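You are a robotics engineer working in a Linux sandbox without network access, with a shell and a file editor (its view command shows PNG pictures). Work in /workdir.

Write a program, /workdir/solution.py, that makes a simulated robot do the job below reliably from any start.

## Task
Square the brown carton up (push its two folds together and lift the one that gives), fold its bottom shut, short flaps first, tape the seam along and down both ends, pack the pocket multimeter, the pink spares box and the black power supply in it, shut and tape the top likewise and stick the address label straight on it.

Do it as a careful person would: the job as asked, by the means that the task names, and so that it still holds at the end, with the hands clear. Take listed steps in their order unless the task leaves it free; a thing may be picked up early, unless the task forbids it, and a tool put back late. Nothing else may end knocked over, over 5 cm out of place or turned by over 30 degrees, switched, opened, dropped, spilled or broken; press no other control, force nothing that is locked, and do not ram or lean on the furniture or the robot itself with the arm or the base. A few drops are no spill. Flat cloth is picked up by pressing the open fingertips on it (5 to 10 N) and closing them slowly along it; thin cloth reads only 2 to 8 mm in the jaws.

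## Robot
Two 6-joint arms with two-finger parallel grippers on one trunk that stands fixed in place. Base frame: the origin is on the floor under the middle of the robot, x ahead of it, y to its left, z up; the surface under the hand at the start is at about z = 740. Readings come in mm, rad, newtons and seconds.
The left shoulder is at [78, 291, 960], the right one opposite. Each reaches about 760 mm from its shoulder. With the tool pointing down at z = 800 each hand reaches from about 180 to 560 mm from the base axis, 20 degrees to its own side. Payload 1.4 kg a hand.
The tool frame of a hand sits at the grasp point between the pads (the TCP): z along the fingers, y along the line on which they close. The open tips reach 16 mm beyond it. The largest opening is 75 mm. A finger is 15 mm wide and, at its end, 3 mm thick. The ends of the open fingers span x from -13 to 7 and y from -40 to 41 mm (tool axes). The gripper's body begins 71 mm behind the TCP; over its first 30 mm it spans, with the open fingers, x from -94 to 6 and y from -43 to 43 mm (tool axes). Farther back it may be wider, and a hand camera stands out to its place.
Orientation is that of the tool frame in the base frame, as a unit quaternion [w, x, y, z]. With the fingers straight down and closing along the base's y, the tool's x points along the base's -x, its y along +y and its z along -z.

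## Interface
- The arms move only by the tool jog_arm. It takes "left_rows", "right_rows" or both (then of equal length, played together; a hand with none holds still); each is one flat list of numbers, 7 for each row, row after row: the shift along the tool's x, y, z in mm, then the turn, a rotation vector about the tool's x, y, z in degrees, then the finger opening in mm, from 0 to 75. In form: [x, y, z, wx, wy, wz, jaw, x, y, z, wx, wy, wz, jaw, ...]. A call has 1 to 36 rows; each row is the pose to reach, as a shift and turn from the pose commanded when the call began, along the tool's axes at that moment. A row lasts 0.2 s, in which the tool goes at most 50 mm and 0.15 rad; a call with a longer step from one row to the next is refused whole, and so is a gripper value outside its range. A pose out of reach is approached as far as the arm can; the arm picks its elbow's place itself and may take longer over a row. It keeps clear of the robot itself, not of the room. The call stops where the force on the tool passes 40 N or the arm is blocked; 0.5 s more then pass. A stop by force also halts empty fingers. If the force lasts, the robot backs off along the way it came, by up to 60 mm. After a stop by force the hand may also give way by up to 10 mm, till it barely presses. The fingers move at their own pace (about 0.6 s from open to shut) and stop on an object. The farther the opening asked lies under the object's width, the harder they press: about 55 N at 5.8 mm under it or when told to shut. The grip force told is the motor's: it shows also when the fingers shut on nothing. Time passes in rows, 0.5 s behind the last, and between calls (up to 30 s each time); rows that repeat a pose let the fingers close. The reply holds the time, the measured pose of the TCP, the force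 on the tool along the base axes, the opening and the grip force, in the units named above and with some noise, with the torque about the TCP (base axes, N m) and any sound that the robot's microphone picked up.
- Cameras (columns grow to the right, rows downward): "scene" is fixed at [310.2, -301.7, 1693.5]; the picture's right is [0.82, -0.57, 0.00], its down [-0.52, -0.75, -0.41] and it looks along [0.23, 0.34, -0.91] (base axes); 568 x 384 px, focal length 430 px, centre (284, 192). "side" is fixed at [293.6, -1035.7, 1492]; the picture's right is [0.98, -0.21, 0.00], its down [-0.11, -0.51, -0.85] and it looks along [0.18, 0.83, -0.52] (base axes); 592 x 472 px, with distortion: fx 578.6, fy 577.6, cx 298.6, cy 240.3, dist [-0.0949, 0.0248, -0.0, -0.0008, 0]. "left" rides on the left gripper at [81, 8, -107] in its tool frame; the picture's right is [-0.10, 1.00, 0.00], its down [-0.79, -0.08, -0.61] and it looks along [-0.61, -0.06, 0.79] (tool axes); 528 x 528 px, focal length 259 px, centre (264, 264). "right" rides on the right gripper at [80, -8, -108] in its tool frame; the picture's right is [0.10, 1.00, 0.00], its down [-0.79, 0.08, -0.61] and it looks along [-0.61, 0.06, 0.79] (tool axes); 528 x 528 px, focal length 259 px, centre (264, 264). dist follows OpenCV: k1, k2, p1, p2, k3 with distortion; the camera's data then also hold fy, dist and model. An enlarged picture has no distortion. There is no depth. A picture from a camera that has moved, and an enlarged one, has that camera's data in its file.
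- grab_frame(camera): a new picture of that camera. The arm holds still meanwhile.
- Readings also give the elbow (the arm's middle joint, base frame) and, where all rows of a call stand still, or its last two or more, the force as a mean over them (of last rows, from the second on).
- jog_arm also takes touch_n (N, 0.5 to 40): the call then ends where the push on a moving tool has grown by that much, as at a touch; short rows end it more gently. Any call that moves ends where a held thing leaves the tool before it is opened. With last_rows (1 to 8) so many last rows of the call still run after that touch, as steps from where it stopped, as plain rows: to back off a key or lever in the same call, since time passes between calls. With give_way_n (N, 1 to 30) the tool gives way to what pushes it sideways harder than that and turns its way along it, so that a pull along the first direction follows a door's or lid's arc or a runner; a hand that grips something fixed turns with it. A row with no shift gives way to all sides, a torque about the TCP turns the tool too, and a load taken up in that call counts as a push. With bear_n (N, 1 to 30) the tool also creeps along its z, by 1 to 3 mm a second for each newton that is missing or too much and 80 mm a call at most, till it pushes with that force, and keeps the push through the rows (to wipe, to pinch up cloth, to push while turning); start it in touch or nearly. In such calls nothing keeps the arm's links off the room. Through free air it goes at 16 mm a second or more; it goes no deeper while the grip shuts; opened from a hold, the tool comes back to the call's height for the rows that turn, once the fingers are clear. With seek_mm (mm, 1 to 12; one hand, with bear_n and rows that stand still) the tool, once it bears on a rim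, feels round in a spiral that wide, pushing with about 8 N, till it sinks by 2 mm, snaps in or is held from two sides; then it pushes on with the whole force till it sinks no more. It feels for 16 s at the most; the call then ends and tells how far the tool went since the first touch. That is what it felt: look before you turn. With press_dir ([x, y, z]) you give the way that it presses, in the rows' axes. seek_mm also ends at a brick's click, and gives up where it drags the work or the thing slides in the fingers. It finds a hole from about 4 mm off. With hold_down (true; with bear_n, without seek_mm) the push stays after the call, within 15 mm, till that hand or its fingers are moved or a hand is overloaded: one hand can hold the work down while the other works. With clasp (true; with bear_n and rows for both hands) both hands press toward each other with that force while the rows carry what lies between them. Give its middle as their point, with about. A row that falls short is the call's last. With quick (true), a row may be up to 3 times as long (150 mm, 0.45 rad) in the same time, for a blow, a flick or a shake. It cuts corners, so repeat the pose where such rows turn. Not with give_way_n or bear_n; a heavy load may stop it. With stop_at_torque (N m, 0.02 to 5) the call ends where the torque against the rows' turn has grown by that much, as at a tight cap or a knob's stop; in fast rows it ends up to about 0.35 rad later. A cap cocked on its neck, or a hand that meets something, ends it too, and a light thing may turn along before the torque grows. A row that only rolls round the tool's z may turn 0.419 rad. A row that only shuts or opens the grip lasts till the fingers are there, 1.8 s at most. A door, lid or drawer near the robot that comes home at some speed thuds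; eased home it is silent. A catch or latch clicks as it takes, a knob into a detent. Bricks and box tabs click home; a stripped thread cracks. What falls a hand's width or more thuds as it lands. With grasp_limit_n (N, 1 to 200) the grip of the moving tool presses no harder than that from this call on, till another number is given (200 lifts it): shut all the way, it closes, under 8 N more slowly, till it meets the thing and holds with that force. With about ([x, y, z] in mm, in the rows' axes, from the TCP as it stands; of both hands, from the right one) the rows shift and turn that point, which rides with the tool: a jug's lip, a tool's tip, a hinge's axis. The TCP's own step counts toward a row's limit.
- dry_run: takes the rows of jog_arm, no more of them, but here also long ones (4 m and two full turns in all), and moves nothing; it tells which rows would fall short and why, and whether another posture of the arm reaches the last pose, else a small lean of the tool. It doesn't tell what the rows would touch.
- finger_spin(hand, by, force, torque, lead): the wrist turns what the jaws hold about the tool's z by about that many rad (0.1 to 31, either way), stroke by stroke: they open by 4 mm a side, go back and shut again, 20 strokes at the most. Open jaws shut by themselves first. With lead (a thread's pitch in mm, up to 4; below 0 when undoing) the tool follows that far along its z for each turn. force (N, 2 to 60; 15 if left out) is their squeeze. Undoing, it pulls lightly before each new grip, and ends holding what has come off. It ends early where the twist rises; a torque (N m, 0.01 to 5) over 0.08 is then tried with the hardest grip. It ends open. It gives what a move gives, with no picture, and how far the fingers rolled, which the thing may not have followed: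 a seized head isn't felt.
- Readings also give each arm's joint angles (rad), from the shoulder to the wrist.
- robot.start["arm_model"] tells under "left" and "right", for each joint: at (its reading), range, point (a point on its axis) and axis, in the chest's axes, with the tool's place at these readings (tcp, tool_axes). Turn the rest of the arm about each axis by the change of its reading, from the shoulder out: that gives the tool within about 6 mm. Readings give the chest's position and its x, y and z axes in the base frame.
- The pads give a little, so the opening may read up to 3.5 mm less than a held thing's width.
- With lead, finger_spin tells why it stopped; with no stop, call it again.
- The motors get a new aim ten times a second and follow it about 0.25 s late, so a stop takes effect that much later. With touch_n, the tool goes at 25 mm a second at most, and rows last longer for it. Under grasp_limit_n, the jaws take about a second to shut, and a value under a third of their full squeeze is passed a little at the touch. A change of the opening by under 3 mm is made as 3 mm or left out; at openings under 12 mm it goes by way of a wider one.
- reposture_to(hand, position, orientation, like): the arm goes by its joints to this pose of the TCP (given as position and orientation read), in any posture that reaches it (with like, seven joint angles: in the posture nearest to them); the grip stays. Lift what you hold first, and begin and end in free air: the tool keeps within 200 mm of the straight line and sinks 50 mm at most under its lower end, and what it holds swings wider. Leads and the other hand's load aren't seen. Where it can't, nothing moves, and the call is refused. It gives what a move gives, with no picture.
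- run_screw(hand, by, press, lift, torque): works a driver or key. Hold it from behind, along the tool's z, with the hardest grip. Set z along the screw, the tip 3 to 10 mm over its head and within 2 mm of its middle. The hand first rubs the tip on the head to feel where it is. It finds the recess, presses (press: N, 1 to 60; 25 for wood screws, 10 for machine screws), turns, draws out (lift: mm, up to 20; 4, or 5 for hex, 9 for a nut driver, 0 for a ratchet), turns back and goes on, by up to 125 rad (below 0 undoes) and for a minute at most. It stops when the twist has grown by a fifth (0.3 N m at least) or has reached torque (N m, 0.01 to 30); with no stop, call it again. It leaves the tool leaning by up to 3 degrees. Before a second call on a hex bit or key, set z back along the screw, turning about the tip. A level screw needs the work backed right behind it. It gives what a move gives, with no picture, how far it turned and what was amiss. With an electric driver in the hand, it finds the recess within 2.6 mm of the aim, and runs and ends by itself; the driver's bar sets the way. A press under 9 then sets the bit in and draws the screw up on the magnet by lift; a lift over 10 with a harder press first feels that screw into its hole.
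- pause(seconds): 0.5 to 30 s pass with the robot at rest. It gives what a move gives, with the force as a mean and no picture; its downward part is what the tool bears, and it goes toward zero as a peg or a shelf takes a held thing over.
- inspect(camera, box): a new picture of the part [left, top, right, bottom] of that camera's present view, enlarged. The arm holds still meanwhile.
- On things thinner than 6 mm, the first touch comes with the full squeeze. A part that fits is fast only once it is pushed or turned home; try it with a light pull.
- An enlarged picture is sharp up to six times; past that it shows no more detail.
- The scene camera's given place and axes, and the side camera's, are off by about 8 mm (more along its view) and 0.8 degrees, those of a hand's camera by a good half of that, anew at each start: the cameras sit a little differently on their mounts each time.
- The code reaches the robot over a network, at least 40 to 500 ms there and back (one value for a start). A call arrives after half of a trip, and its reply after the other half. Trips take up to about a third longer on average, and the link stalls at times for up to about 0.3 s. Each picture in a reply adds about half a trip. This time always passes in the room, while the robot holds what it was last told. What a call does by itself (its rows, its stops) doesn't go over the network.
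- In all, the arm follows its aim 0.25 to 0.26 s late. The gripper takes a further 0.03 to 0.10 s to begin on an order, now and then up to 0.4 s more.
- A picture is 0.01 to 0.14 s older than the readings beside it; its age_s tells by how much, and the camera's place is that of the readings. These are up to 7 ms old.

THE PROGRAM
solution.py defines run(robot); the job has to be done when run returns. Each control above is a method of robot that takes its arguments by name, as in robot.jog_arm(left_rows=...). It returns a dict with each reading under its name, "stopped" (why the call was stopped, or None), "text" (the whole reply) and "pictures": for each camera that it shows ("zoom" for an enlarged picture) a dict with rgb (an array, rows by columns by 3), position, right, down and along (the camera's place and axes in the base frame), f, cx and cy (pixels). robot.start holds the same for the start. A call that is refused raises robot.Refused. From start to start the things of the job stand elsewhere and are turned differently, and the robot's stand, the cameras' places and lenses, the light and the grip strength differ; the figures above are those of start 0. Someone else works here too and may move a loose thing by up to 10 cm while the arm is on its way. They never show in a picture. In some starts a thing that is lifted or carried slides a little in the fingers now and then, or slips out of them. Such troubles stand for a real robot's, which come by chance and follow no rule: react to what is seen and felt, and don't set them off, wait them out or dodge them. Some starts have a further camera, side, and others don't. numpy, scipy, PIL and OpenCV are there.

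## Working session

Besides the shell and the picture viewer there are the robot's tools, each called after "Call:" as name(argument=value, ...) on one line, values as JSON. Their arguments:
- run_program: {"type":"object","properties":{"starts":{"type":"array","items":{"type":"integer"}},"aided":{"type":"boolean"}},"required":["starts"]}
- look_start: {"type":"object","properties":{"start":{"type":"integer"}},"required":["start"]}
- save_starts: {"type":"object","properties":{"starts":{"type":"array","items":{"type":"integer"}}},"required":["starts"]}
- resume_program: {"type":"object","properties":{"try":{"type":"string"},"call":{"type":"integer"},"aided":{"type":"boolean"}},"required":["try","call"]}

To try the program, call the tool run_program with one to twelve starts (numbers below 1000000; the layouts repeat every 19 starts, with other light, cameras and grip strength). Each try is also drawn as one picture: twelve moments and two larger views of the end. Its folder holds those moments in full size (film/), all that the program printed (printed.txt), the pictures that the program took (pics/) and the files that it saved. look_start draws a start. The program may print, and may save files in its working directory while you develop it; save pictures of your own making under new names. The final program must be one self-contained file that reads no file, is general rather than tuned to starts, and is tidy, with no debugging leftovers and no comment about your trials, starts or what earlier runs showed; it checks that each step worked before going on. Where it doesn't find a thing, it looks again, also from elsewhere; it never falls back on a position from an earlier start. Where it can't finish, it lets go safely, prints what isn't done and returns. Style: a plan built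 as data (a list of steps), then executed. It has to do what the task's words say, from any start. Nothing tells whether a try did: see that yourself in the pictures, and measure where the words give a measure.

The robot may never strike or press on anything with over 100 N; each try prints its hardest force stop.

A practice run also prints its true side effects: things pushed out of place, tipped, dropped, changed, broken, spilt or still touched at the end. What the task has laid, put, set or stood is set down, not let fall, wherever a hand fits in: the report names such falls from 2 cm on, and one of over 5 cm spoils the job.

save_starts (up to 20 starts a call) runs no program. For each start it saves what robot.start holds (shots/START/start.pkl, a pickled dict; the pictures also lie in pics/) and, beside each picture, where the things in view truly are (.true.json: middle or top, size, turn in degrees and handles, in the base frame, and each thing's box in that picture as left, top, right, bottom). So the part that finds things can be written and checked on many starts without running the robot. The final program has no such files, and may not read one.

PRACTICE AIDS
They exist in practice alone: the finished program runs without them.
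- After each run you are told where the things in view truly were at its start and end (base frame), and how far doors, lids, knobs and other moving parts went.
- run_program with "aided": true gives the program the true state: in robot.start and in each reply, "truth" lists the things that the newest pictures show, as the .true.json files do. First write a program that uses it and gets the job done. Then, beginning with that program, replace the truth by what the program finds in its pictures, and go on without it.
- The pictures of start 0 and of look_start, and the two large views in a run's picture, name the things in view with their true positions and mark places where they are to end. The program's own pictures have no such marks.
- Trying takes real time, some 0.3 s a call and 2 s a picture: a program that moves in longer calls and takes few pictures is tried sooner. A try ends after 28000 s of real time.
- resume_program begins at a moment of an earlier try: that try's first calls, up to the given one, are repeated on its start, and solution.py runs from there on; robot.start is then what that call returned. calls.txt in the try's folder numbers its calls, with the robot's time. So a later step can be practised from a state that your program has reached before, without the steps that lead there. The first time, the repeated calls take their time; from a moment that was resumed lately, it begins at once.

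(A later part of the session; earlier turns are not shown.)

View /workdir/v/a.png

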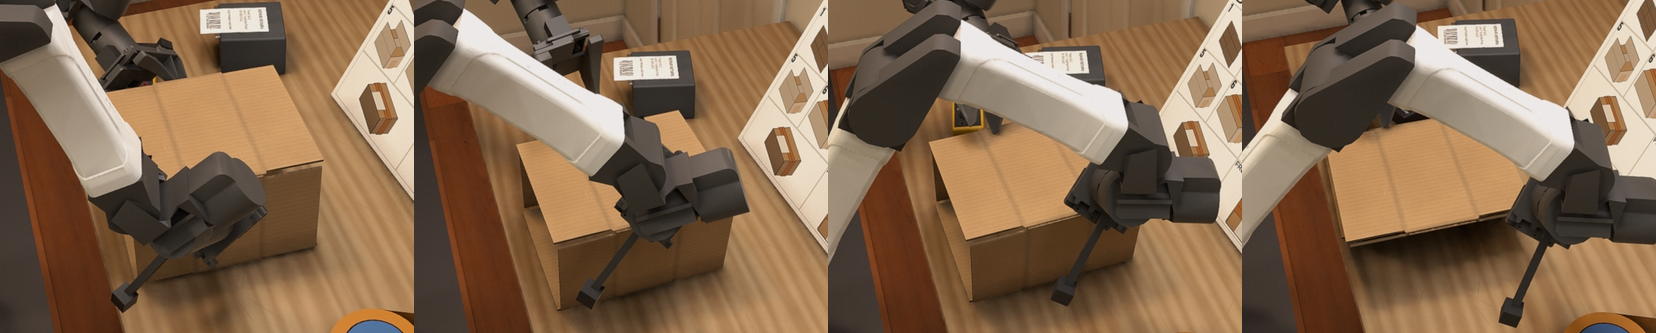

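```bash
cd /workdir && ls runs src tools
```

```text
runs:
002_start5
003_start3
003_start7
004_start0
005_start0
006_start6
007_start6
008_start6
009_start6
010_start6
011_start6
012_start1
013_start1
014_start1
015_start10
016_start10
017_start10
018_start10
019_start10
020_start10
021_start10

src:
base.py
cam.py
dev.py
rig.py

tools:
__pycache__
cal1.py
fake.py
gun1.py
gun2.py
kin1.py
kin2.py
kin3.py
kin4.py
load.py
mont.py
off.py
show.sh
```

```bash
cd /workdir && cat src/base.py src/rig.py
```

```text
import math
import re
import numpy as np
import cv2
from scipy.spatial.transform import Rotation

TABLE = 740.0
UP = np.array([0.0, 0.0, 1.0])
SIDES = ("left", "right")


def vec(*a):
    return np.array(a, float)


def norm(v):
    return math.sqrt(np.dot(v, v))


def unit(v):
    return np.asarray(v, float) / norm(v)


def cross(a, b):
    return vec(a[1] * b[2] - a[2] * b[1], a[2] * b[0] - a[0] * b[2], a[0] * b[1] - a[1] * b[0])


def cos(deg):
    return math.cos(math.radians(deg))


def sin(deg):
    return math.sin(math.radians(deg))


def rot(axis, deg):
    return Rotation.from_rotvec(unit(axis) * math.radians(deg)).as_matrix()


def rotvec(R):
    return Rotation.from_matrix(R).as_rotvec()


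def from_rotvec(w):
    return Rotation.from_rotvec(w).as_matrix()


def from_quat(q):
    return Rotation.from_quat([q[1], q[2], q[3], q[0]]).as_matrix()


def to_quat(R):
    x, y, z, w = Rotation.from_matrix(R).as_quat()
    return [float(w), float(x), float(y), float(z)]


def frame(z, x=None, y=None):
    """Tool axes with the fingers along z and its x (or y) as near as can be to the given one."""
    z = unit(z)
    if x is None:
        x = cross(y, z)
    x = unit(np.asarray(x, float) - z * np.dot(x, z))
    return np.column_stack([x, cross(z, x), z])


def heading(deg):
    a = math.radians(deg)
    return vec(math.cos(a), math.sin(a), 0)


def bearing(v):
    return math.degrees(math.atan2(v[1], v[0]))


def wrap(deg, period=360.0):
    return (deg + period / 2) % period - period / 2


UPPER, FORE, FORE_BEND, WRIST, HAND, CRANK = 264.0, 252.2, 0.2402, 73.7, 166.6, 43.5
LIMITS = np.array([[-2.58, 3.01], [-1.535, 2.059], [0.035, 3.054], [-1.535, 1.535], [0.035, 3.106], [-2.059, 2.059]])


def joints_for(side, p, R):
    """Joint angles (elbow up) for a tool pose, and their least distance from a limit (below 0: out of reach)."""
    s = 1.0 if side == "left" else -1.0
    w = p - R[:, 2] * HAND - R[:, 0] * CRANK - vec(60, 300 * s, 960)
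    phi = math.atan2(w[1], w[0])
    r, n = vec(math.cos(phi), math.sin(phi), 0), vec(-math.sin(phi), math.cos(phi), 0)
    z = R[:, 2]
    pitch = math.atan2(z @ r, z[2]) % (2 * math.pi)
    link = r * math.sin(pitch) + UP * math.cos(pitch)
    yaw = math.asin(max(-1.0, min(1.0, z @ n)))
    a, b = w @ r - 20 - WRIST * math.sin(pitch), w[2] - WRIST * math.cos(pitch)
    d = math.hypot(a, b)
    c = (d * d - UPPER ** 2 - FORE ** 2) / (2 * UPPER * FORE)
    bend = math.acos(max(-1.0, min(1.0, c)))
    j2 = math.atan2(a, b) - math.atan2(FORE * math.sin(bend), UPPER + FORE * math.cos(bend))
    j3 = bend + FORE_BEND
    x0 = cross(n, link)
    roll = math.atan2(cross(x0, R[:, 0]) @ z, x0 @ R[:, 0])
    q = vec(-s * phi, j2, j3, pitch - j2 - j3, math.pi / 2 + s * yaw, -s * roll)
    room = min(np.min(q - LIMITS[:, 0]), np.min(LIMITS[:, 1] - q), (UPPER + FORE - d) / 60.0)
    return q, room
class Trouble(Exception):
    """A step did not work out."""


class Pose:
    def __init__(self, p, R=np.eye(3)):
        self.p, self.R = np.array(p, float), np.array(R, float)

    def __matmul__(self, other):
        if isinstance(other, Pose):
            return Pose(self.p + self.R @ other.p, self.R @ other.R)
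        return np.asarray(other, float) @ self.R.T + self.p

    def __add__(self, shift):
        return Pose(self.p + shift, self.R)

    def __sub__(self, shift):
        return Pose(self.p - shift, self.R)

    def inv(self):
        return Pose(-self.R.T @ self.p, self.R.T)

    def toward(self, other, t):
        return Pose(self.p + (other.p - self.p) * t, self.R @ from_rotvec(rotvec(self.R.T @ other.R) * t))

    def turned(self, axis, deg, about=None):
        about = self.p if about is None else about
        Q = rot(axis, deg)
        return Pose(about + Q @ (self.p - about), Q @ self.R)

    def gap(self, other):
        """Distance (mm) and angle (degrees) to another pose."""
        return norm(other.p - self.p), math.degrees(norm(rotvec(self.R.T @ other.R)))


TIP = Pose((3, 0, 16))
SPRINGS = vec(330, 280, 250, 11.5, 14, 10)


def pose_for(side, q):
    """The pose of the TCP at these joint angles."""
    s = 1.0 if side == "left" else -1.0
    r, n = heading(math.degrees(-s * q[0])), heading(math.degrees(-s * q[0]) + 90)
    fore, pitch, yaw = q[1] + q[2] - FORE_BEND, q[1] + q[2] + q[3], s * (q[4] - math.pi / 2)
    link = r * math.sin(pitch) + UP * math.cos(pitch)
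    w = (vec(60, 300 * s, 960) + r * (20 + UPPER * math.sin(q[1]) + FORE * math.sin(fore))
         + UP * (UPPER * math.cos(q[1]) + FORE * math.cos(fore)) + link * WRIST)
    z = link * math.cos(yaw) + n * math.sin(yaw)
    x0 = cross(n, link)
    x = x0 * math.cos(q[5]) - s * cross(z, x0) * math.sin(q[5])
    return Pose(w + z * HAND + x * CRANK, np.column_stack([x, cross(z, x), z]))


def joints(side, pose, tool=TIP):
    tcp = pose @ tool.inv()
    return joints_for(side, tcp.p, tcp.R)[0]


def reach(side, pose, tool=TIP):
    tcp = pose @ tool.inv()
    return joints_for(side, tcp.p, tcp.R)[1]


def jacobian(side, q, tool=TIP):
    """Shift (m) and turn (rad) of the working point for a radian of each joint."""
    at, columns = pose_for(side, q) @ tool, []
    for k in range(6):
        near = pose_for(side, q + np.eye(6)[k] * 1e-4) @ tool
        D = near.R @ at.R.T
        columns.append(vec(*(near.p - at.p) / 1000, D[2, 1], D[0, 2], D[1, 0]) / 1e-4)
    return np.column_stack(columns)


def by_joints(side, a, b, tool=TIP, n=8):
    """Poses from a to b along a straight line in the joints."""
    qa, qb = joints(side, a, tool), joints(side, b, tool)
    return [pose_for(side, qa + (qb - qa) * k / n) @ tool for k in range(1, n)] + [b]


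class Hand:
    """One arm: its working point (tool), where that is to be (goal) and what it is to exert there (push)."""

    def __init__(self, side, rig):
        self.side, self.rig = side, rig
        self.tool, self.load = TIP, None
        self.aim = self.tcp
        self.goal, self.push, self.bias = self.pose, np.zeros(3), np.zeros(6)
        self.jaw = float(np.clip(self.width, 0, 75))

    @property
    def tcp(self):
        return Pose(self.rig.now[self.side + "_position"], from_quat(self.rig.now[self.side + "_orientation"]))

    @property
    def pose(self):
        return self.tcp @ self.tool

    @property
    def width(self):
        return self.rig.now[self.side + "_grip_width"]

    @property
    def force(self):
        return np.array(self.rig.now[self.side + "_force"])

    @property
    def miss(self):
        return self.pose.p - self.goal.p

    def use(self, tool, load=None):
        """Work with another point of the hand; load is the weight (N) it carries and its place from that point."""
        self.goal = self.goal @ self.tool.inv() @ tool
        self.tool, self.load, self.bias = tool, load, np.zeros(6)

    def reach(self, pose):
        return reach(self.side, pose, self.tool)

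    def command(self, goal, push):
        """The TCP pose to ask for, so that the springy joints leave the working point at goal."""
        wrench = self.bias + vec(*push, 0, 0, 0)
        if self.load:
            lift = UP * self.load[0]
            wrench = wrench + vec(*lift, *cross(goal.R @ self.load[1] / 1000, lift))
        if not wrench.any():
            return goal @ self.tool.inv()
        q = joints(self.side, goal, self.tool)
        return pose_for(self.side, q + jacobian(self.side, q, self.tool).T @ wrench / SPRINGS)

    def felt(self):
        """The force and torque that the joints' springs exert at the working point, less the load."""
        q = joints(self.side, self.pose, self.tool)
        twist = SPRINGS * (joints(self.side, self.aim @ self.tool, self.tool) - q)
        wrench = np.linalg.solve(jacobian(self.side, q, self.tool).T, twist)
        if self.load:
            lift = UP * self.load[0]
            wrench -= vec(*lift, *cross(self.pose.R @ self.load[1] / 1000, lift))
        return wrench

    def trim(self, *held, gain=0.9):
        """Correct for what the hand missed its goal by, except along the directions in which something holds it."""
        for n in held:
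            self.goal = self.goal + n * (n @ self.miss)
        q = joints(self.side, self.goal, self.tool)
        J = jacobian(self.side, q, self.tool)
        slip = vec(*-self.miss / 1000, *rotvec(self.goal.R @ self.pose.R.T))
        free = np.eye(6) - sum(np.outer(vec(*n, 0, 0, 0), vec(*n, 0, 0, 0)) for n in held)
        give = free @ (J / SPRINGS) @ J.T @ free
        self.bias = self.bias + gain * np.linalg.solve(give + np.eye(6) * 1e-5, free @ slip)


class Rig:
    """The robot, moved by poses in the base frame."""

    def __init__(self, robot):
        self.robot, self.now = robot, robot.start
        self.left, self.right = Hand("left", self), Hand("right", self)
        self.hands = {"left": self.left, "right": self.right}

    def go(self, *keys, speed=200.0, turn=40.0, rest=2, **options):
        """Move through keys ({side: pose, side_push: force, side_jaw: opening}); returns why it stopped, or None."""
        hands = [h for s, h in self.hands.items() if any(k.startswith(s) for key in keys for k in key)]
        rows = {h.side: [] for h in hands}
        last = {h.side: h.aim for h in hands}
        for key in keys:
            ends = {h.side: (key.get(h.side, h.goal), key.get(h.side + "_push", h.push)) for h in hands}
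            gaps = [h.goal.gap(ends[h.side][0]) for h in hands]
            parts = max([1] + [math.ceil(max(d / 120, a / 25)) for d, a in gaps])
            for k in range(1, parts + 1):
                aims = {h.side: h.command(h.goal.toward(ends[h.side][0], k / parts),
                                          h.push + (ends[h.side][1] - h.push) * k / parts) for h in hands}
                step, swing = min(48.0, key.get("speed", speed) * 0.2), min(8.2, key.get("turn", turn) * 0.2)
                n = max([key.get("rows", 1)] + [math.ceil(max(d / step, a / swing) - 1e-6)
                                                for d, a in (last[s].gap(aims[s]) for s in aims)])
                for h in hands:
                    jaw = key.get(h.side + "_jaw", h.jaw)
                    rows[h.side] += [(last[h.side].toward(aims[h.side], (i + 1) / n), jaw) for i in range(n)]
                last = aims
            for h in hands:
                h.goal, h.push = ends[h.side]
                h.jaw = key.get(h.side + "_jaw", h.jaw)
        return self.play({s: r + r[-1:] * rest for s, r in rows.items()}, **options)

    def play(self, rows, **options):
        for first in range(0, max(len(r) for r in rows.values()), 36):
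            args = {}
            for s, r in rows.items():
                back, flat = self.hands[s].aim.inv(), []
                for pose, jaw in r[first:first + 36]:
                    step = back @ pose
                    flat += [*step.p, *np.degrees(rotvec(step.R)), np.clip(jaw, 0, 75)]
                args[s + "_rows"] = [round(float(x), 4) for x in flat]
            self.now = self.robot.jog_arm(**args, **options)
            why = self.now["stopped"] or ("out of reach" if "out of reach" in self.now["text"] else None)
            for s, r in rows.items():
                hand = self.hands[s]
                hand.aim = hand.tcp if why else r[first:first + 36][-1][0]
                if why:
                    hand.goal, hand.push, hand.bias = hand.pose, np.zeros(3), np.zeros(6)
            if why:
                return why
        return None

    def sync(self, side, goal):
        """Go to a pose in free air by the joints, which also makes the commanded pose known exactly."""
        hand = self.hands[side]
        hand.goal, hand.push, hand.bias = goal, np.zeros(3), np.zeros(6)
        hand.aim = hand.command(goal, hand.push)
        self.now = self.robot.reposture_to(hand=side, position=hand.aim.p.tolist(), orientation=to_quat(hand.aim.R))

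    def grip(self, side, opening, **options):
        return self.go({side + "_jaw": opening}, rest=1, **options)

    def pause(self, seconds=0.5):
        self.now = self.robot.pause(seconds=seconds)
```

```bash
cd /workdir && cat src/cam.py src/dev.py tools/load.py tools/show.sh tools/fake.py; cat solution.py
```

```text
class View:
    """A picture with its camera: pose.R has the picture's right, down and along as columns."""

    def __init__(self, pic, pose=None):
        self.rgb = pic["rgb"]
        self.f, self.fy = pic["f"], pic.get("fy", pic["f"])
        self.centre = vec(pic["cx"], pic["cy"]) - 0.5
        self.dist = np.asarray(pic.get("dist", np.zeros(5)), float)
        axes = np.column_stack([pic["right"], pic["down"], pic["along"]])
        self.told = Pose(pic["position"], Rotation.from_matrix(axes).as_matrix())
        self.pose = pose or self.told
        self.size = vec(self.rgb.shape[1], self.rgb.shape[0])
        self.soft = cv2.GaussianBlur(self.rgb.astype(np.float32), (0, 0), 0.7)

    def project(self, points, pose=None):
        pose = pose or self.pose
        q = (np.asarray(points, float) - pose.p) @ pose.R
        xy = q[..., :2] / np.maximum(q[..., 2:], 1.0)
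        r2 = np.minimum(np.sum(xy * xy, -1, keepdims=True), 1.5)
        return xy * (1 + self.dist[0] * r2 + self.dist[1] * r2 * r2) * vec(self.f, self.fy) + self.centre

    def rays(self, uv):
        xy = seen = (np.asarray(uv, float) - self.centre) / vec(self.f, self.fy)
        for _ in range(4):
            r2 = np.sum(xy * xy, -1, keepdims=True)
            xy = seen / (1 + self.dist[0] * r2 + self.dist[1] * r2 * r2)
        return np.concatenate([xy, np.ones_like(xy[..., :1])], -1) @ self.pose.R.T

    def on_level(self, uv, z):
        d = self.rays(uv)
        return self.pose.p + d * ((z - self.pose.p[2]) / np.minimum(d[..., 2], -1e-3))[..., None]

    def inside(self, uv, margin=2):
        return np.all((uv >= margin) & (uv <= self.size - 1 - margin), -1)

    def sample(self, uv, image=None):
        uv = np.asarray(uv, np.float32)
        grid = uv.reshape(-1, uv.shape[-2] if uv.ndim > 1 else 1, 2)
        out = cv2.remap(self.soft if image is None else image, grid[..., 0], grid[..., 1], cv2.INTER_LINEAR, borderMode=cv2.BORDER_REPLICATE)
        return out.reshape(uv.shape[:-1] + out.shape[2:])
# development helpers (never part of the final program)
import json, pickle, os, time, sys
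from PIL import Image
np.set_printoptions(precision=1, suppress=True, linewidth=200)
_log = open('log.txt', 'a')
def L(*a):
    print(*a, file=_log); _log.flush()
_n = [0]
def savepic(pic, name, rig=None, truth=None):
    Image.fromarray(pic['rgb']).save(name + '.png')
    d = {k: v for k, v in pic.items() if k != 'rgb'}
    if rig is not None:
        d['now'] = {k: v for k, v in rig.now.items() if k not in ('pictures', 'truth', 'text')}
    d['truth'] = truth
    pickle.dump(d, open(name + '.pkl', 'wb'))
def proj(pic, P):
    d = np.asarray(P, float) - pic['position']
    z = d @ np.asarray(pic['along'])
    return np.stack([pic['cx'] + pic['f'] * (d @ np.asarray(pic['right'])) / z, pic['cy'] + pic['f'] * (d @ np.asarray(pic['down'])) / z], -1)
FIX = {}; TR = {}
def fixed_cam(rig, cam):
    if cam not in FIX:
        FIX[cam] = rig.robot.start.get('pictures', {}).get(cam) or rig.robot.grab_frame(camera=cam)['pictures'][cam]
    return FIX[cam]
def snap(rig, name, cam='side', at=None, size=250):
    if at is None:
        r = rig.robot.grab_frame(camera=cam); pic = r['pictures'][cam]
    else:
        base = fixed_cam(rig, cam) if cam in ('side', 'scene') else rig.robot.grab_frame(camera=cam)['pictures'][cam]
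        u = proj(base, at); H, W = base['rgb'].shape[:2]
        s = base['f'] * size / np.linalg.norm(np.asarray(at) - base['position'])
        sy = s * H / W
        u = [min(max(u[0], s), W - s), min(max(u[1], sy), H - sy)]
        box = [max(0, u[0] - s), max(0, u[1] - sy), min(W, u[0] + s), min(H, u[1] + sy)]
        r = rig.robot.inspect(camera=cam, box=[int(round(b)) for b in box]); pic = r['pictures']['zoom']
    _n[0] += 1
    savepic(pic, f'p{_n[0]:02d}_{name}_{cam}', rig, list(TR.values()))
    return pic
CALLS = []
class Counted:
    def __init__(self, robot, n=0):
        self._r, self.n = robot, n
        self.start, self.Refused = robot.start, robot.Refused
    def __getattr__(self, name):
        f = getattr(self._r, name)
        def call(**k):
            self.n += 1
            r = f(**k)
            for x in (r.get('truth') or []): TR[x['name']] = x
            if r.get('stopped') or 'out of reach' in r.get('text', ''): L('   !! call', self.n, r.get('stopped'), [l for l in r['text'].splitlines() if 'reach' in l][:1])
            if r.get('sound'): L('   sound', self.n, r['sound'])
            return r
        return call
def pk(o):
    return ('P', o.p, o.R) if isinstance(o, Pose) else {k: pk(v) for k, v in o.items()} if isinstance(o, dict) else [pk(v) for v in o] if isinstance(o, list) else ('O', type(o).__name__, pk({k: v for k, v in o.__dict__.items() if k not in ('rig', 'robot')})) if type(o).__name__ in globals() and hasattr(o, '__dict__') and not isinstance(o, np.ndarray) else o
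def unpk(o):
    if isinstance(o, tuple) and len(o) == 3 and isinstance(o[0], str) and o[0] == 'P': return Pose(o[1], o[2])
    if isinstance(o, tuple) and len(o) == 3 and isinstance(o[0], str) and o[0] == 'O':
        x = globals()[o[1]].__new__(globals()[o[1]]); x.__dict__.update(unpk(o[2])); return x
    return {k: unpk(v) for k, v in o.items()} if isinstance(o, dict) else [unpk(v) for v in o] if isinstance(o, list) else o
def mark(rig, name, **state):
    pickle.dump(dict(n=rig.robot.n, hands=pk(rig.hands), now={k: v for k, v in rig.now.items() if k != 'pictures'}, tr=TR, fix=FIX, state=pk(state)), open(f'mark_{name}.pkl', 'wb'))
    L(f'MARK {name} call {rig.robot.n}')
def begin(robot, run=None, name=None):
    if run is None:
        rig = Rig(Counted(robot)); TR.update({x['name']: x for x in robot.start.get('truth') or []})
        for c in ('side', 'scene'):
            if c in robot.start['pictures']: FIX[c] = robot.start['pictures'][c]
        return rig, {}
    import glob
    m = pickle.load(open(glob.glob(f'/workdir/runs/{run}*/mark_{name}.pkl')[0], 'rb'))
    rig = Rig.__new__(Rig); rig.robot = Counted(robot, m['n']); rig.now = m['now']
    rig.hands = unpk(m['hands']); rig.left, rig.right = rig.hands['left'], rig.hands['right']
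    for h in rig.hands.values(): h.rig = rig
    TR.update(m['tr']); FIX.update(m['fix'])
    return rig, unpk(m['state'])
def flaps():
    return ' '.join(f"{''.join(w[0] if w not in ('bottom','back') else ('B' if w=='bottom' else 'k') for w in n.split()[2:4])}={x['now']:.0f}" for n,x in sorted(TR.items()) if 'now' in x and abs(x['now'])>0.6 and 'back wall' not in n and 'right wall' not in n)
def line(rig, tag, sides=SIDES):
    c = TR.get('brown carton', {})
    for s in sides:
        h = rig.hands[s]; CALLS.append((s, h.aim.p, h.aim.R, h.tcp.p, h.tcp.R, rig.now.get(s + '_mean force', rig.now[s + '_force']), rig.now[s + '_wrist_torque']))
    pickle.dump(CALLS, open('springs.pkl', 'wb'))
    L(tag, *(f"""{s[0]} m{rig.hands[s].miss} F{np.array(rig.now.get(s+"_mean force",rig.now[s+"_force"]))}""" for s in sides), flaps(), 'C', *(c.get(k) for k in ('centre', 'yaw', 'tilt')))
def carton_truth():
    ci=TR['brown carton inside']; u=heading(ci['yaw']); t=heading(ci['yaw']+90)
    c=vec(*ci['top'])+t*42; c[2]=TABLE
    return c,u,t
def radial(side,P):
    d=P-vec(60,300 if side=='left' else -300,0); d[2]=0; return unit(d)
def easy(side,P,room=0.35):
    r=radial(side,P)
    for lean in range(0,70,5):
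        g=Pose(P,frame(r*sin(lean)-UP*cos(lean),x=-r))
        if min(reach(side,g),reach(side,g+UP*100))>room: break
    return g
ROLLER=vec(105,-61,0)
def gun_grip(alpha,flip,gx=-85,gz=0):
    return Pose((gx,-25,gz),frame((sin(alpha),0,-cos(alpha)),x=vec(cos(alpha),0,sin(alpha))*flip))
def roller_at(P,m,nu):
    a=cross(UP,m); x=rot(a,-nu)@(-UP)
    return Pose(P,np.column_stack([x,cross(a,x),a]))
def load(g, names=('base','rig','dev')):
    for n in names:
        f=f'/workdir/src/{n}.py'
        exec(compile(open(f).read(),f,'exec'),g)
#!/bin/bash
# show.sh [cols] [scale] [glob]: print the last run's log and tile its pictures
cd /workdir; d=$(ls -d runs/* | tail -1); echo $d; cut -c1-${W:-230} $d/log.txt; grep -A12 Traceback $d/printed.txt | tail -8
ls $d/${3:-p[0-9]*}.png >/dev/null 2>&1 && python3 tools/mont.py v/a.png ${1:-4} ${2:-0.7} $d/${3:-p[0-9]*}.png
# dry run of solution.py on an ideal robot: catches slips and unreachable rows
import sys,os,runpy,pickle,shutil,json,glob
import numpy as np
shutil.rmtree('/tmp/fake',ignore_errors=True); os.makedirs('/tmp/fake'); os.chdir('/tmp/fake')
g=runpy.run_path('/workdir/solution.py'); G=g['run'].__globals__
n=int(sys.argv[1]) if len(sys.argv)>1 else 10
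class Fake:
    class Refused(Exception): pass
    def __init__(s):
        s.start=pickle.load(open(f'/workdir/shots/{n}/start.pkl','rb')); s.now=dict(s.start); s.k=0
        s.start['truth']=[x for c in('scene','side') for x in json.load(open(f'/workdir/shots/{n}/pics/000_{c}.true.json'))['things']]
    def rig(s):
        f=sys._getframe()
        while f:
            for v in f.f_locals.values():
                if type(v).__name__=='Rig': return v
            f=f.f_back
    def put(s,side,p,jaw=None):
        s.now[side+'_position']=p.p.tolist(); s.now[side+'_orientation']=G['to_quat'](p.R)
        if jaw is not None: s.now[side+'_grip_width']=jaw
    def out(s): return {**s.now,'stopped':None,'text':'','pictures':{**s.start['pictures'],'zoom':s.start['pictures']['scene']},'truth':[]}
    def jog_arm(s,**k):
        rig=s.rig(); s.k+=1; s.now={**rig.now}
        for side in ('left','right'):
            if side+'_rows' in k:
                h=rig.hands[side]; R=np.reshape(k[side+'_rows'],(-1,7)); P=[h.aim@G['Pose'](r[:3],G['from_rotvec'](np.radians(r[3:6]))) for r in R]
                room=[G['joints_for'](side,p.p,p.R) for p in P]; i=int(np.argmin([r[1] for r in room]))
                if room[i][1]<0.03: print('LOW ROOM',side,'call',s.k,'row',i,round(room[i][1],2),P[i].p,np.degrees(room[i][0]),[f.f_lineno for f in [sys._getframe(j) for j in range(3,6)]])
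                s.put(side,h.goal@h.tool.inv(),R[-1,6])
        return s.out()
    def reposture_to(s,hand,position,orientation,**k):
        s.now={**s.rig().now}; s.put(hand,G['Pose'](position,G['from_quat'](orientation))); return s.out()
    def __getattr__(s,name):
        def f(**k): s.now={**s.rig().now}; return s.out()
        return f
g['run'](Fake()); print('fake ok')
import sys; sys.path.insert(0,'/workdir/tools')
from load import load; load(globals())
def turn_over(rig,C,u,C2,u2,by,top=905,tag=''):
    l,r=rig.left,rig.right; t=cross(UP,u); dyaw=wrap(bearing(u2)-bearing(u))
    X0=Pose(C); mid=lambda k,z:Pose((*(C+(C2-C)*k)[:2],z),rot(UP,dyaw*k)@rot(-u,by*k))
    path=[X0,mid(0,top)]+[mid(k/4,top) for k in range(1,5)]+[mid(1,C2[2]+12),mid(1,C2[2]-3)]
    def driver(lam,p,cam):
        perp=t*sin(p)+UP*cos(p)
        return Pose(-u*115,frame(u*sin(lam)+perp*cos(lam),x=(u*cos(lam)-perp*sin(lam))*cam))
    opts=[(min(reach('left',X@driver(*k)) for X in path),k) for k in [(lam,p,cam) for lam in (55,65) for p in ((120,135,150) if by>0 else (210,225,240)) for cam in (1,-1)]]
    room,k=max(opts); D=driver(*k); L('driver',k,room)
    def tail(X,g):
        uu=X.R@u; tt=cross(UP,uu); return Pose(X@(u*115),rot(-uu,-g)@frame(-uu*sin(40)-UP*cos(40),x=-tt))
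    room,g=max((min(min(reach('right',tail(X,g)) for X in path),0.4)-g*1e-3,g) for g in (0,15,30,45,60)); L('tail',g,room)
    K=lambda X,o=0,F=0:{'left':X@D+X.R@u*-o,'right':tail(X,g)+X.R@u*o,'left_push':X.R@u*F,'right_push':X.R@u*-F}
    a=K(X0,30)
    rig.go({s:rig.hands[s].goal+UP*40 for s in SIDES})
    pl,pr=by_joints('left',l.goal,a['left']+UP*60-u*20),by_joints('right',r.goal,a['right']+UP*60)
    rig.go(*[{'left':x,'right':y,'left_jaw':50,'right_jaw':0} for x,y in zip(pl,pr)],a); line(rig,'beside')
    rig.go(K(X0,-7),speed=40); line(rig,'touch')
    rig.go(K(X0,0,5)); line(rig,'clasp'); snap(rig,tag+'clasp','side',C,280)
    for i,X in enumerate(path[1:]):
        rig.go(K(X,0,5),speed=80,turn=25); line(rig,f'p{i}')
        if i in (2,4): snap(rig,tag+'turn','side',X.p,280)
    X=path[-1]+UP*3
    rig.go(K(X,0,0),K(X,30,0),speed=60); line(rig,'free'); snap(rig,tag+'free','side',X.p,280)
def run(robot):
    rig,S=begin(robot,'019','square'); c=vec(*TR['brown carton']['centre']); u=heading(TR['brown carton']['yaw']); c[2]=819
    rig.go({'left':rig.left.goal+(-u*15+UP*50),'right':rig.right.goal+u*20})
    turn_over(rig,c,u,vec(400,-160,864),heading(-60),90)
    L(TR['brown carton'],TR['brown carton inside'])
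    mark(rig,'stood')
```

View /workdir/start0/pics/000_side.png

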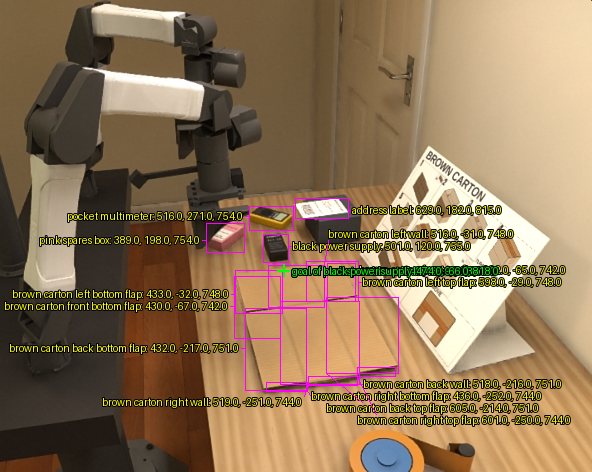

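```bash
cd /workdir && cat runs/019_start10/solution.py; cat runs/019_start10/log.txt | cut -c1-220; cat runs/017_start10/solution.py
```

```text
import sys; sys.path.insert(0,'/workdir/tools')
from load import load; load(globals())
def run(robot):
    rig,S=begin(robot,'017','dragged'); c,u,t=carton_truth(); l,r=rig.left,rig.right
    R={'left':frame(u*sin(35)-UP*cos(35),x=-t),'right':frame(-u*sin(20)-UP*cos(20),x=-t)}
    P={'left':c-u*121,'right':c+u*272-t*10}
    G={s:Pose(P[s],R[s]) for s in SIDES}; up=lambda D,h:{s:D[s]+UP*h for s in SIDES}
    L([reach(s,G[s]) for s in SIDES])
    rig.go(up(G,90),up(G,25)); rig.go(up(G,-3),speed=30); line(rig,'down')
    z0={s:rig.hands[s].pose.p[2] for s in SIDES}; L(z0)
    lv=lambda g,z:Pose((*g.p[:2],z),g.R)
    rig.go({'left':lv(G['left'],z0['left']),'left_push':-UP*3,'right':lv(G['right'],z0['right']+10)},{'right':lv(G['right'],z0['right']+6.5)},speed=30); line(rig,'set')
    d=lambda: L('   dist',round(norm(r.pose.p-l.pose.p),1),vec(*(rig.hands[s].pose.p[2]-z0[s] for s in SIDES)))
    r.trim(); rig.go({'right':r.goal}); line(rig,'trim'); rig.go({'right':r.goal+(-u*30)},speed=30); line(rig,'in'); d()
    for h in (l,r): h.goal=Pose(h.pose.p,h.goal.R)
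    rig.go({'right_push':-u*6,'left_push':u*5-UP*3},speed=40); line(rig,'in'); d()
    A0,B0=l.pose.p,r.pose.p; span=norm(B0-A0)
    def folds(th,be):
        f=lambda th,be:(u*220*(1-cos(be))+UP*220*sin(be),u*(220+150*cos(th-be))+UP*150*sin(th-be))
        (a,b),(a0,b0)=f(th,be),f(2,0)
        return A0+a-a0,B0+b-b0
    def to(th,be,F,down=0):
        a,b=folds(th,be); n=unit(b-a)
        rig.go({'left':Pose(a,R['left']),'right':Pose(b,R['right']),'left_push':n*F-UP*down,'right_push':-n*F},speed=70); line(rig,f'th{th} be{be} F{F}')
        L('    want',round(norm(b-a),1),'got',round(norm(r.pose.p-l.pose.p),1))
    to(2,0,12,3); to(12,0,14,3); to(22,0,18,3); to(35,0,18,3)
    snap(rig,'up','side',c+u*75,280)
    mark(rig,'given',c=c,u=u,t=t,R=R,A0=A0,B0=B0,z0=z0)
    for th,be,F in ((50,0,15),(65,0,12),(80,0,10),(95,10,9),(110,25,8),(125,40,8),(137,52,8)):
        to(th,be,F)
        if th in (80,137): snap(rig,'bend','side',c+UP*100,300)
    mark(rig,'bent',c=c,u=u,t=t,R=R,A0=A0,B0=B0,z0=z0)
    for th,be,F in ((125,37,6),(110,20,3),(95,5,1),(90,0,0)): to(th,be,F)
    rig.go({'left':l.goal+(-u*10+UP*30),'right':r.goal+(u*30+UP*10)}); line(rig,'free'); snap(rig,'free','side',c+UP*100,300)
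    rig.pause(5); line(rig,'later')
    mark(rig,'square')
[np.float64(1.0104656694925098), np.float64(0.6673944995669467)]
down l m[ 1.2 -2.2  4.1] F[-2.6  1.   5.2] r m[-3.9  3.8  5.7] F[-3.   1.9  7.9] lw=2 C [402.0, -131.0, 742.0] -89.0 0
{'left': np.float64(741.1338078879402), 'right': np.float64(742.6845280178712)}
set l m[ 1.  -1.4 -0.1] F[ 1.8 -1.6  1.4] r m[0.7 0.7 0.5] F[-2.5  1.1  1.1] lw=2 C [402.0, -131.0, 742.0] -89.0 0
trim l m[ 1.  -1.3 -0.1] F[ 2.  -2.   1.6] r m[0.4 0.5 0.3] F[-0.1  0.4  1.1] lw=2 C [402.0, -131.0, 742.0] -89.0 0
in l m[ 1.  -1.3 -0.1] F[ 1.8 -1.5  1.4] r m[-1.1 -1.1 -1.5] F[ 1.4 -1.4 -1.1] lw=2 C [402.0, -120.0, 742.0] -89.0 0
   dist 363.0 [-0.1  5. ]
in l m[ 0.5 -1.6  0.4] F[-3.9  5.1  3.2] r m[-5.   3.7  0.9] F[ 0.3 -5.  -0.6] lw=2 C [404.0, -118.0, 742.0] -91.0 0
   dist 357.8 [0.3 5.9]
th2 be0 F12 l m[ 0.7 -1.6  1.3] F[-1.9 12.4  1.8] r m[-2.   2.7 -0. ] F[  2.  -13.4  -0.7] lw=2 C [404.0, -117.0, 742.0] -91.0 0
    want 357.8 got 353.5
th12 be0 F14 l m[ 1.8 -1.8  1.5] F[-0.1 13.1  1.3] r m[ 0.6  1.6 -1.6] F[ -0.9 -13.2   0.3] lw=2 C [406.0, -117.0, 749.0] -91.0 4
    want 356.1 got 352.5
th22 be0 F18 l m[ 6.5 -4.3  3.1] F[-1.1 17.5 -1.9] r m[-1.2  2.  -2.2] F[  1.9 -17.1   2.5] lw=20 C [409.0, -118.0, 742.0] -92.0 0
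    want 351.7 got 345.0
th35 be0 F18 l m[ 7.3 -4.6  3. ] F[-0.9 18.3 -2.3] r m[-1.3  0.3 -2. ] F[  0.3 -16.3   6.6] lw=33 C [409.0, -118.0, 742.0] -92.0 0
    want 342.2 got 336.6
MARK given call 21
th50 be0 F15 l m[ 8.2 -4.3  5.4] F[ 2.  13.6 -2.7] r m[-0.6 -2.  -1.1] F[  1.6 -14.2  11.3] lw=50 C [409.0, -118.0, 743.0] -93.0 1
    want 326.0 got 322.0
th65 be0 F12 l m[ 8.1 -3.2  5.6] F[ 0.3 13.3 -1.7] r m[ 3.  13.2  7.4] F[  1.8 -10.2  16.7] lw=74 C [409.0, -118.0, 744.0] -93.0 1
    want 304.4 got 291.0
th80 be0 F10 l m[  6.1 -18.2  16.2] F[ 3.3  1.1 -2.8] r m[ 2.4 19.2  3.9] F[-0.5 -1.3  2.8] lw=101 C [405.0, -136.0, 751.0] -93.0 5
    want 277.8 got 240.2
th95 be10 F9 l m[  5.4 -18.6  15. ] F[ 0.3  0.6 -2.8] r m[ 2.9 16.5  1.7] F[ 3.4 -2.  -0.1] lw=114 C [405.0, -137.0, 769.0] -93.0 14
    want 245.5 got 208.5
th110 be25 F8 l m[  3.5 -16.   13. ] F[ 0.1  1.1 -2.6] r m[ 3.  16.9  3. ] F[ 2.  -1.6 -0.1] lw=128 C [404.0, -142.0, 796.0] -93.0 29
    want 208.9 got 174.7
th125 be40 F8 l m[ 3.  -6.6  4.8] F[-2.9  7.2 -1.6] r m[ 0.  10.2  1.8] F[-0.9 -5.  -0.7] lw=135 C [404.0, -148.0, 815.0] -94.0 42
    want 170.2 got 153.7
th137 be52 F8 l m[ 2.3 11.1 -9.3] F[-3.6 13.6 -2.5] r m[-1.7 -2.8  0.5] F[ -0.1 -12.1   4. ] lw=135 C [404.0, -155.0, 823.0] -95.0 48
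    want 138.8 got 151.8
MARK bent call 30
th125 be37 F6 l m[ 2.  -8.9  5.6] F[ 4.  -0.1 -0.9] r m[0.9 6.4 1.2] F[-0.3 -2.5  0.5] lw=135 C [403.0, -147.0, 812.0] -94.0 39
    want 170.4 got 154.8
th110 be20 F3 l m[ 1.5 -6.   5.1] F[ 0.9 -0.5  0.1] r m[-0.5  6.3  0.7] F[-2.  -1.  -0.2] lw=120 C [403.0, -132.0, 783.0] -92.0 22
    want 209.5 got 196.7
th95 be5 F1 l m[ 0.3 -1.4  2. ] F[-1.   0.5  1. ] r m[-0.4  4.2  0.8] F[ 3.2 -0.2  2.1] lw=103 C [403.0, -126.0, 751.0] -92.0 5
    want 246.2 got 240.9
th90 be0 F0 l m[-0.8  0.5  0.1] F[-1.2  0.5  0.8] r m[-0.8  2.7  0.8] F[-1.7  0.1  0.6] lw=98 C [403.0, -128.0, 742.0] -92.0 0
    want 257.7 got 256.4
free l m[ 0.7  0.6 -0.6] F[ 0.8 -0.9 -1.3] r m[-1.1  1.1 -1.1] F[-2.2 -0.  -0.6] lw=90 C [403.0, -128.0, 742.0] -92.0 0
later l m[ 0.9  0.5 -0.4] F[ 0.4 -0.4 -1. ] r m[-0.9  1.  -1. ] F[-1.4  0.2 -0.4] lw=90 C [403.0, -128.0, 742.0] -92.0 0
MARK square call 37
import sys; sys.path.insert(0,'/workdir/tools')
from load import load; load(globals())
def drag(rig,c,u,c2,u2):
    off={'left':-70,'right':190}
    A={s:easy(s,c+u*off[s]+UP*9) for s in SIDES}
    up=lambda D,h:{s:D[s]+UP*h for s in SIDES}
    rig.go({**up(A,100),'left_jaw':0,'right_jaw':0},up(A,20)); line(rig,'over')
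    rig.go(up(A,-5),speed=40); line(rig,'touch')
    z={s:rig.hands[s].pose.p[2] for s in SIDES}
    for k in (0,.5,1,1,1):
        uk=heading(bearing(u)+k*wrap(bearing(u2)-bearing(u))); ck=c+(c2-c)*k
        B={s:Pose((*(ck+uk*off[s])[:2],rig.hands[s].pose.p[2]),A[s].R) for s in SIDES}
        rig.go({**B,'left_push':-UP*4,'right_push':-UP*4},speed=60); line(rig,'drag')
        if k:
            for h in rig.hands.values(): h.trim(UP)
    for h in rig.hands.values(): h.bias*=0
    rig.go({'left_push':0*UP,'right_push':0*UP},up(B,100)); line(rig,'off')
def run(robot):
    rig,S=begin(robot); c,u,t=carton_truth()
    for s in SIDES: rig.sync(s,rig.hands[s].goal); L(rig.now['text'][:200].replace('\n',' '))
    line(rig,'sync')
    drag(rig,c,u,vec(400,-130,TABLE),heading(-90)); c,u,t=carton_truth()
    mark(rig,'dragged')
```

```bash
cd /workdir && cut -c1-200 runs/021_start10/log.txt; ls runs/021_start10 runs/021_start10/film | head -50; cat runs/021_start10/calls.txt | tail -22 | cut -c1-150
```

```text
driver (55, 135, -1) 0.5711488095477755
tail 45 0.3351591265177786
beside l m[-1.   0.8  0.5] F[-0.9  0.7  1.3] r m[-8.6  1.6 -2.9] F[ 0.2 -0.2  1.2] lw=90 C [403.0, -128.0, 742.0] -92.0 0
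touch l m[ 1.9  5.5 -3.1] F[-1.4  4.8  1.5] r m[-6.1 -3.3 -7. ] F[ 1.3 -4.4 -0.3] lw=88 C [406.0, -126.0, 742.0] -92.0 0
clasp l m[ 0.4 -2.4  4.2] F[ 0.5  2.4 -2.3] r m[-10.2   3.9  -4.9] F[-0.2 -2.8 -1.2] lw=88 C [404.0, -127.0, 742.0] -93.0 0
p0 l m[-2.6 -7.8  8.6] F[ 0.3  0.8 -2. ] r m[-13.2   8.7  -4. ] F[ 0.  -0.4 -2. ] lw=73 C [403.0, -126.0, 772.0] -93.0 16
p1 l m[  1.9 -11.9  13.9] F[-1.6  1.3 -0. ] r m[-16.8  11.6   1. ] F[-2.   1.6 -0.4] lw=79 C [406.0, -108.0, 742.0] -89.0 0
p2 l m[  6.9 -11.   14.6] F[-2.4  1.4 -0.1] r m[-18.4  12.2   3.6] F[-2.2  1.2 -0.3] lw=79 C [406.0, -108.0, 742.0] -89.0 0
p3 l m[ 9.6 -7.4 11. ] F[-2.5  1.3  0.3] r m[-20.   12.3   6. ] F[-3.   1.1  0. ] lw=79 C [406.0, -108.0, 742.0] -89.0 0
p4 l m[13.7 -6.2 11.4] F[-0.7  0.8  2.3] r m[-19.3  11.4   8.3] F[-3.4  1.6 -0.2] lw=77 C [406.0, -107.0, 742.0] -89.0 1
p5 l m[ 15.5 -15.8  33.6] F[-0.1 -2.6  9.2] r m[-18.9  16.6  19.2] F[-0.3 -1.4  6.6] lw=72 C [406.0, -107.0, 742.0] -89.0 0
p6 l m[ 14.7 -19.5  44.1] F[-1.7 -3.6 12.5] r m[-18.   20.7  30.4] F[ 0.  -5.1 14.6] lw=69 C [406.0, -107.0, 742.0] -89.0 0
free l m[ 1.6 -3.5  6. ] F[ 1.5 -2.2 -0.6] r m[-7.7  3.2  2.6] F[-3.1  2.2  0.1] lw=42 C [379.0, -20.0, 742.0] -93.0 0
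{'name': 'brown carton', 'centre': [379.0, -20.0, 742.0], 'size': [220.0, 96.0, 4.0], 'yaw': -93.0, 'tilt': 0, 'foot_top_z': [740.0, 743.0]} {'name': 'brown carton inside', 'top': [337.0, -18.0, 818.0
MARK stood call 54
runs/021_start10:
calls.txt
film
film.png
log.txt
mark_stood.pkl
p01_clasp_side.pkl
p01_clasp_side.png
p02_turn_side.pkl
p02_turn_side.png
p03_turn_side.pkl
p03_turn_side.png
p04_free_side.pkl
p04_free_side.png
pics
printed.txt
solution.py
springs.pkl

runs/021_start10/film:
00_58s.png
01_64s.png
02_64s.png
03_73s.png
04_73s.png
05_79s.png
06_79s.png
07_86s.png
08_86s.png
09_91s.png
10_91s.png
11_94s.png
33 55.4 s jog_arm
34 56.9 s jog_arm
35 58.2 s jog_arm
36 58.4 s inspect
37 64.3 s pause
38 65.8 s jog_arm
39 67.1 s jog_arm
40 73.4 s jog_arm
41 75.5 s jog_arm
42 76.8 s jog_arm
43 76.9 s inspect
44 79.5 s jog_arm
45 81.6 s jog_arm
46 83.7 s jog_arm
47 83.8 s inspect
48 86.2 s jog_arm
49 88.3 s jog_arm
50 88.4 s inspect
51 90.2 s jog_arm
52 91.5 s jog_arm
53 93.6 s jog_arm
54 93.7 s inspect
```

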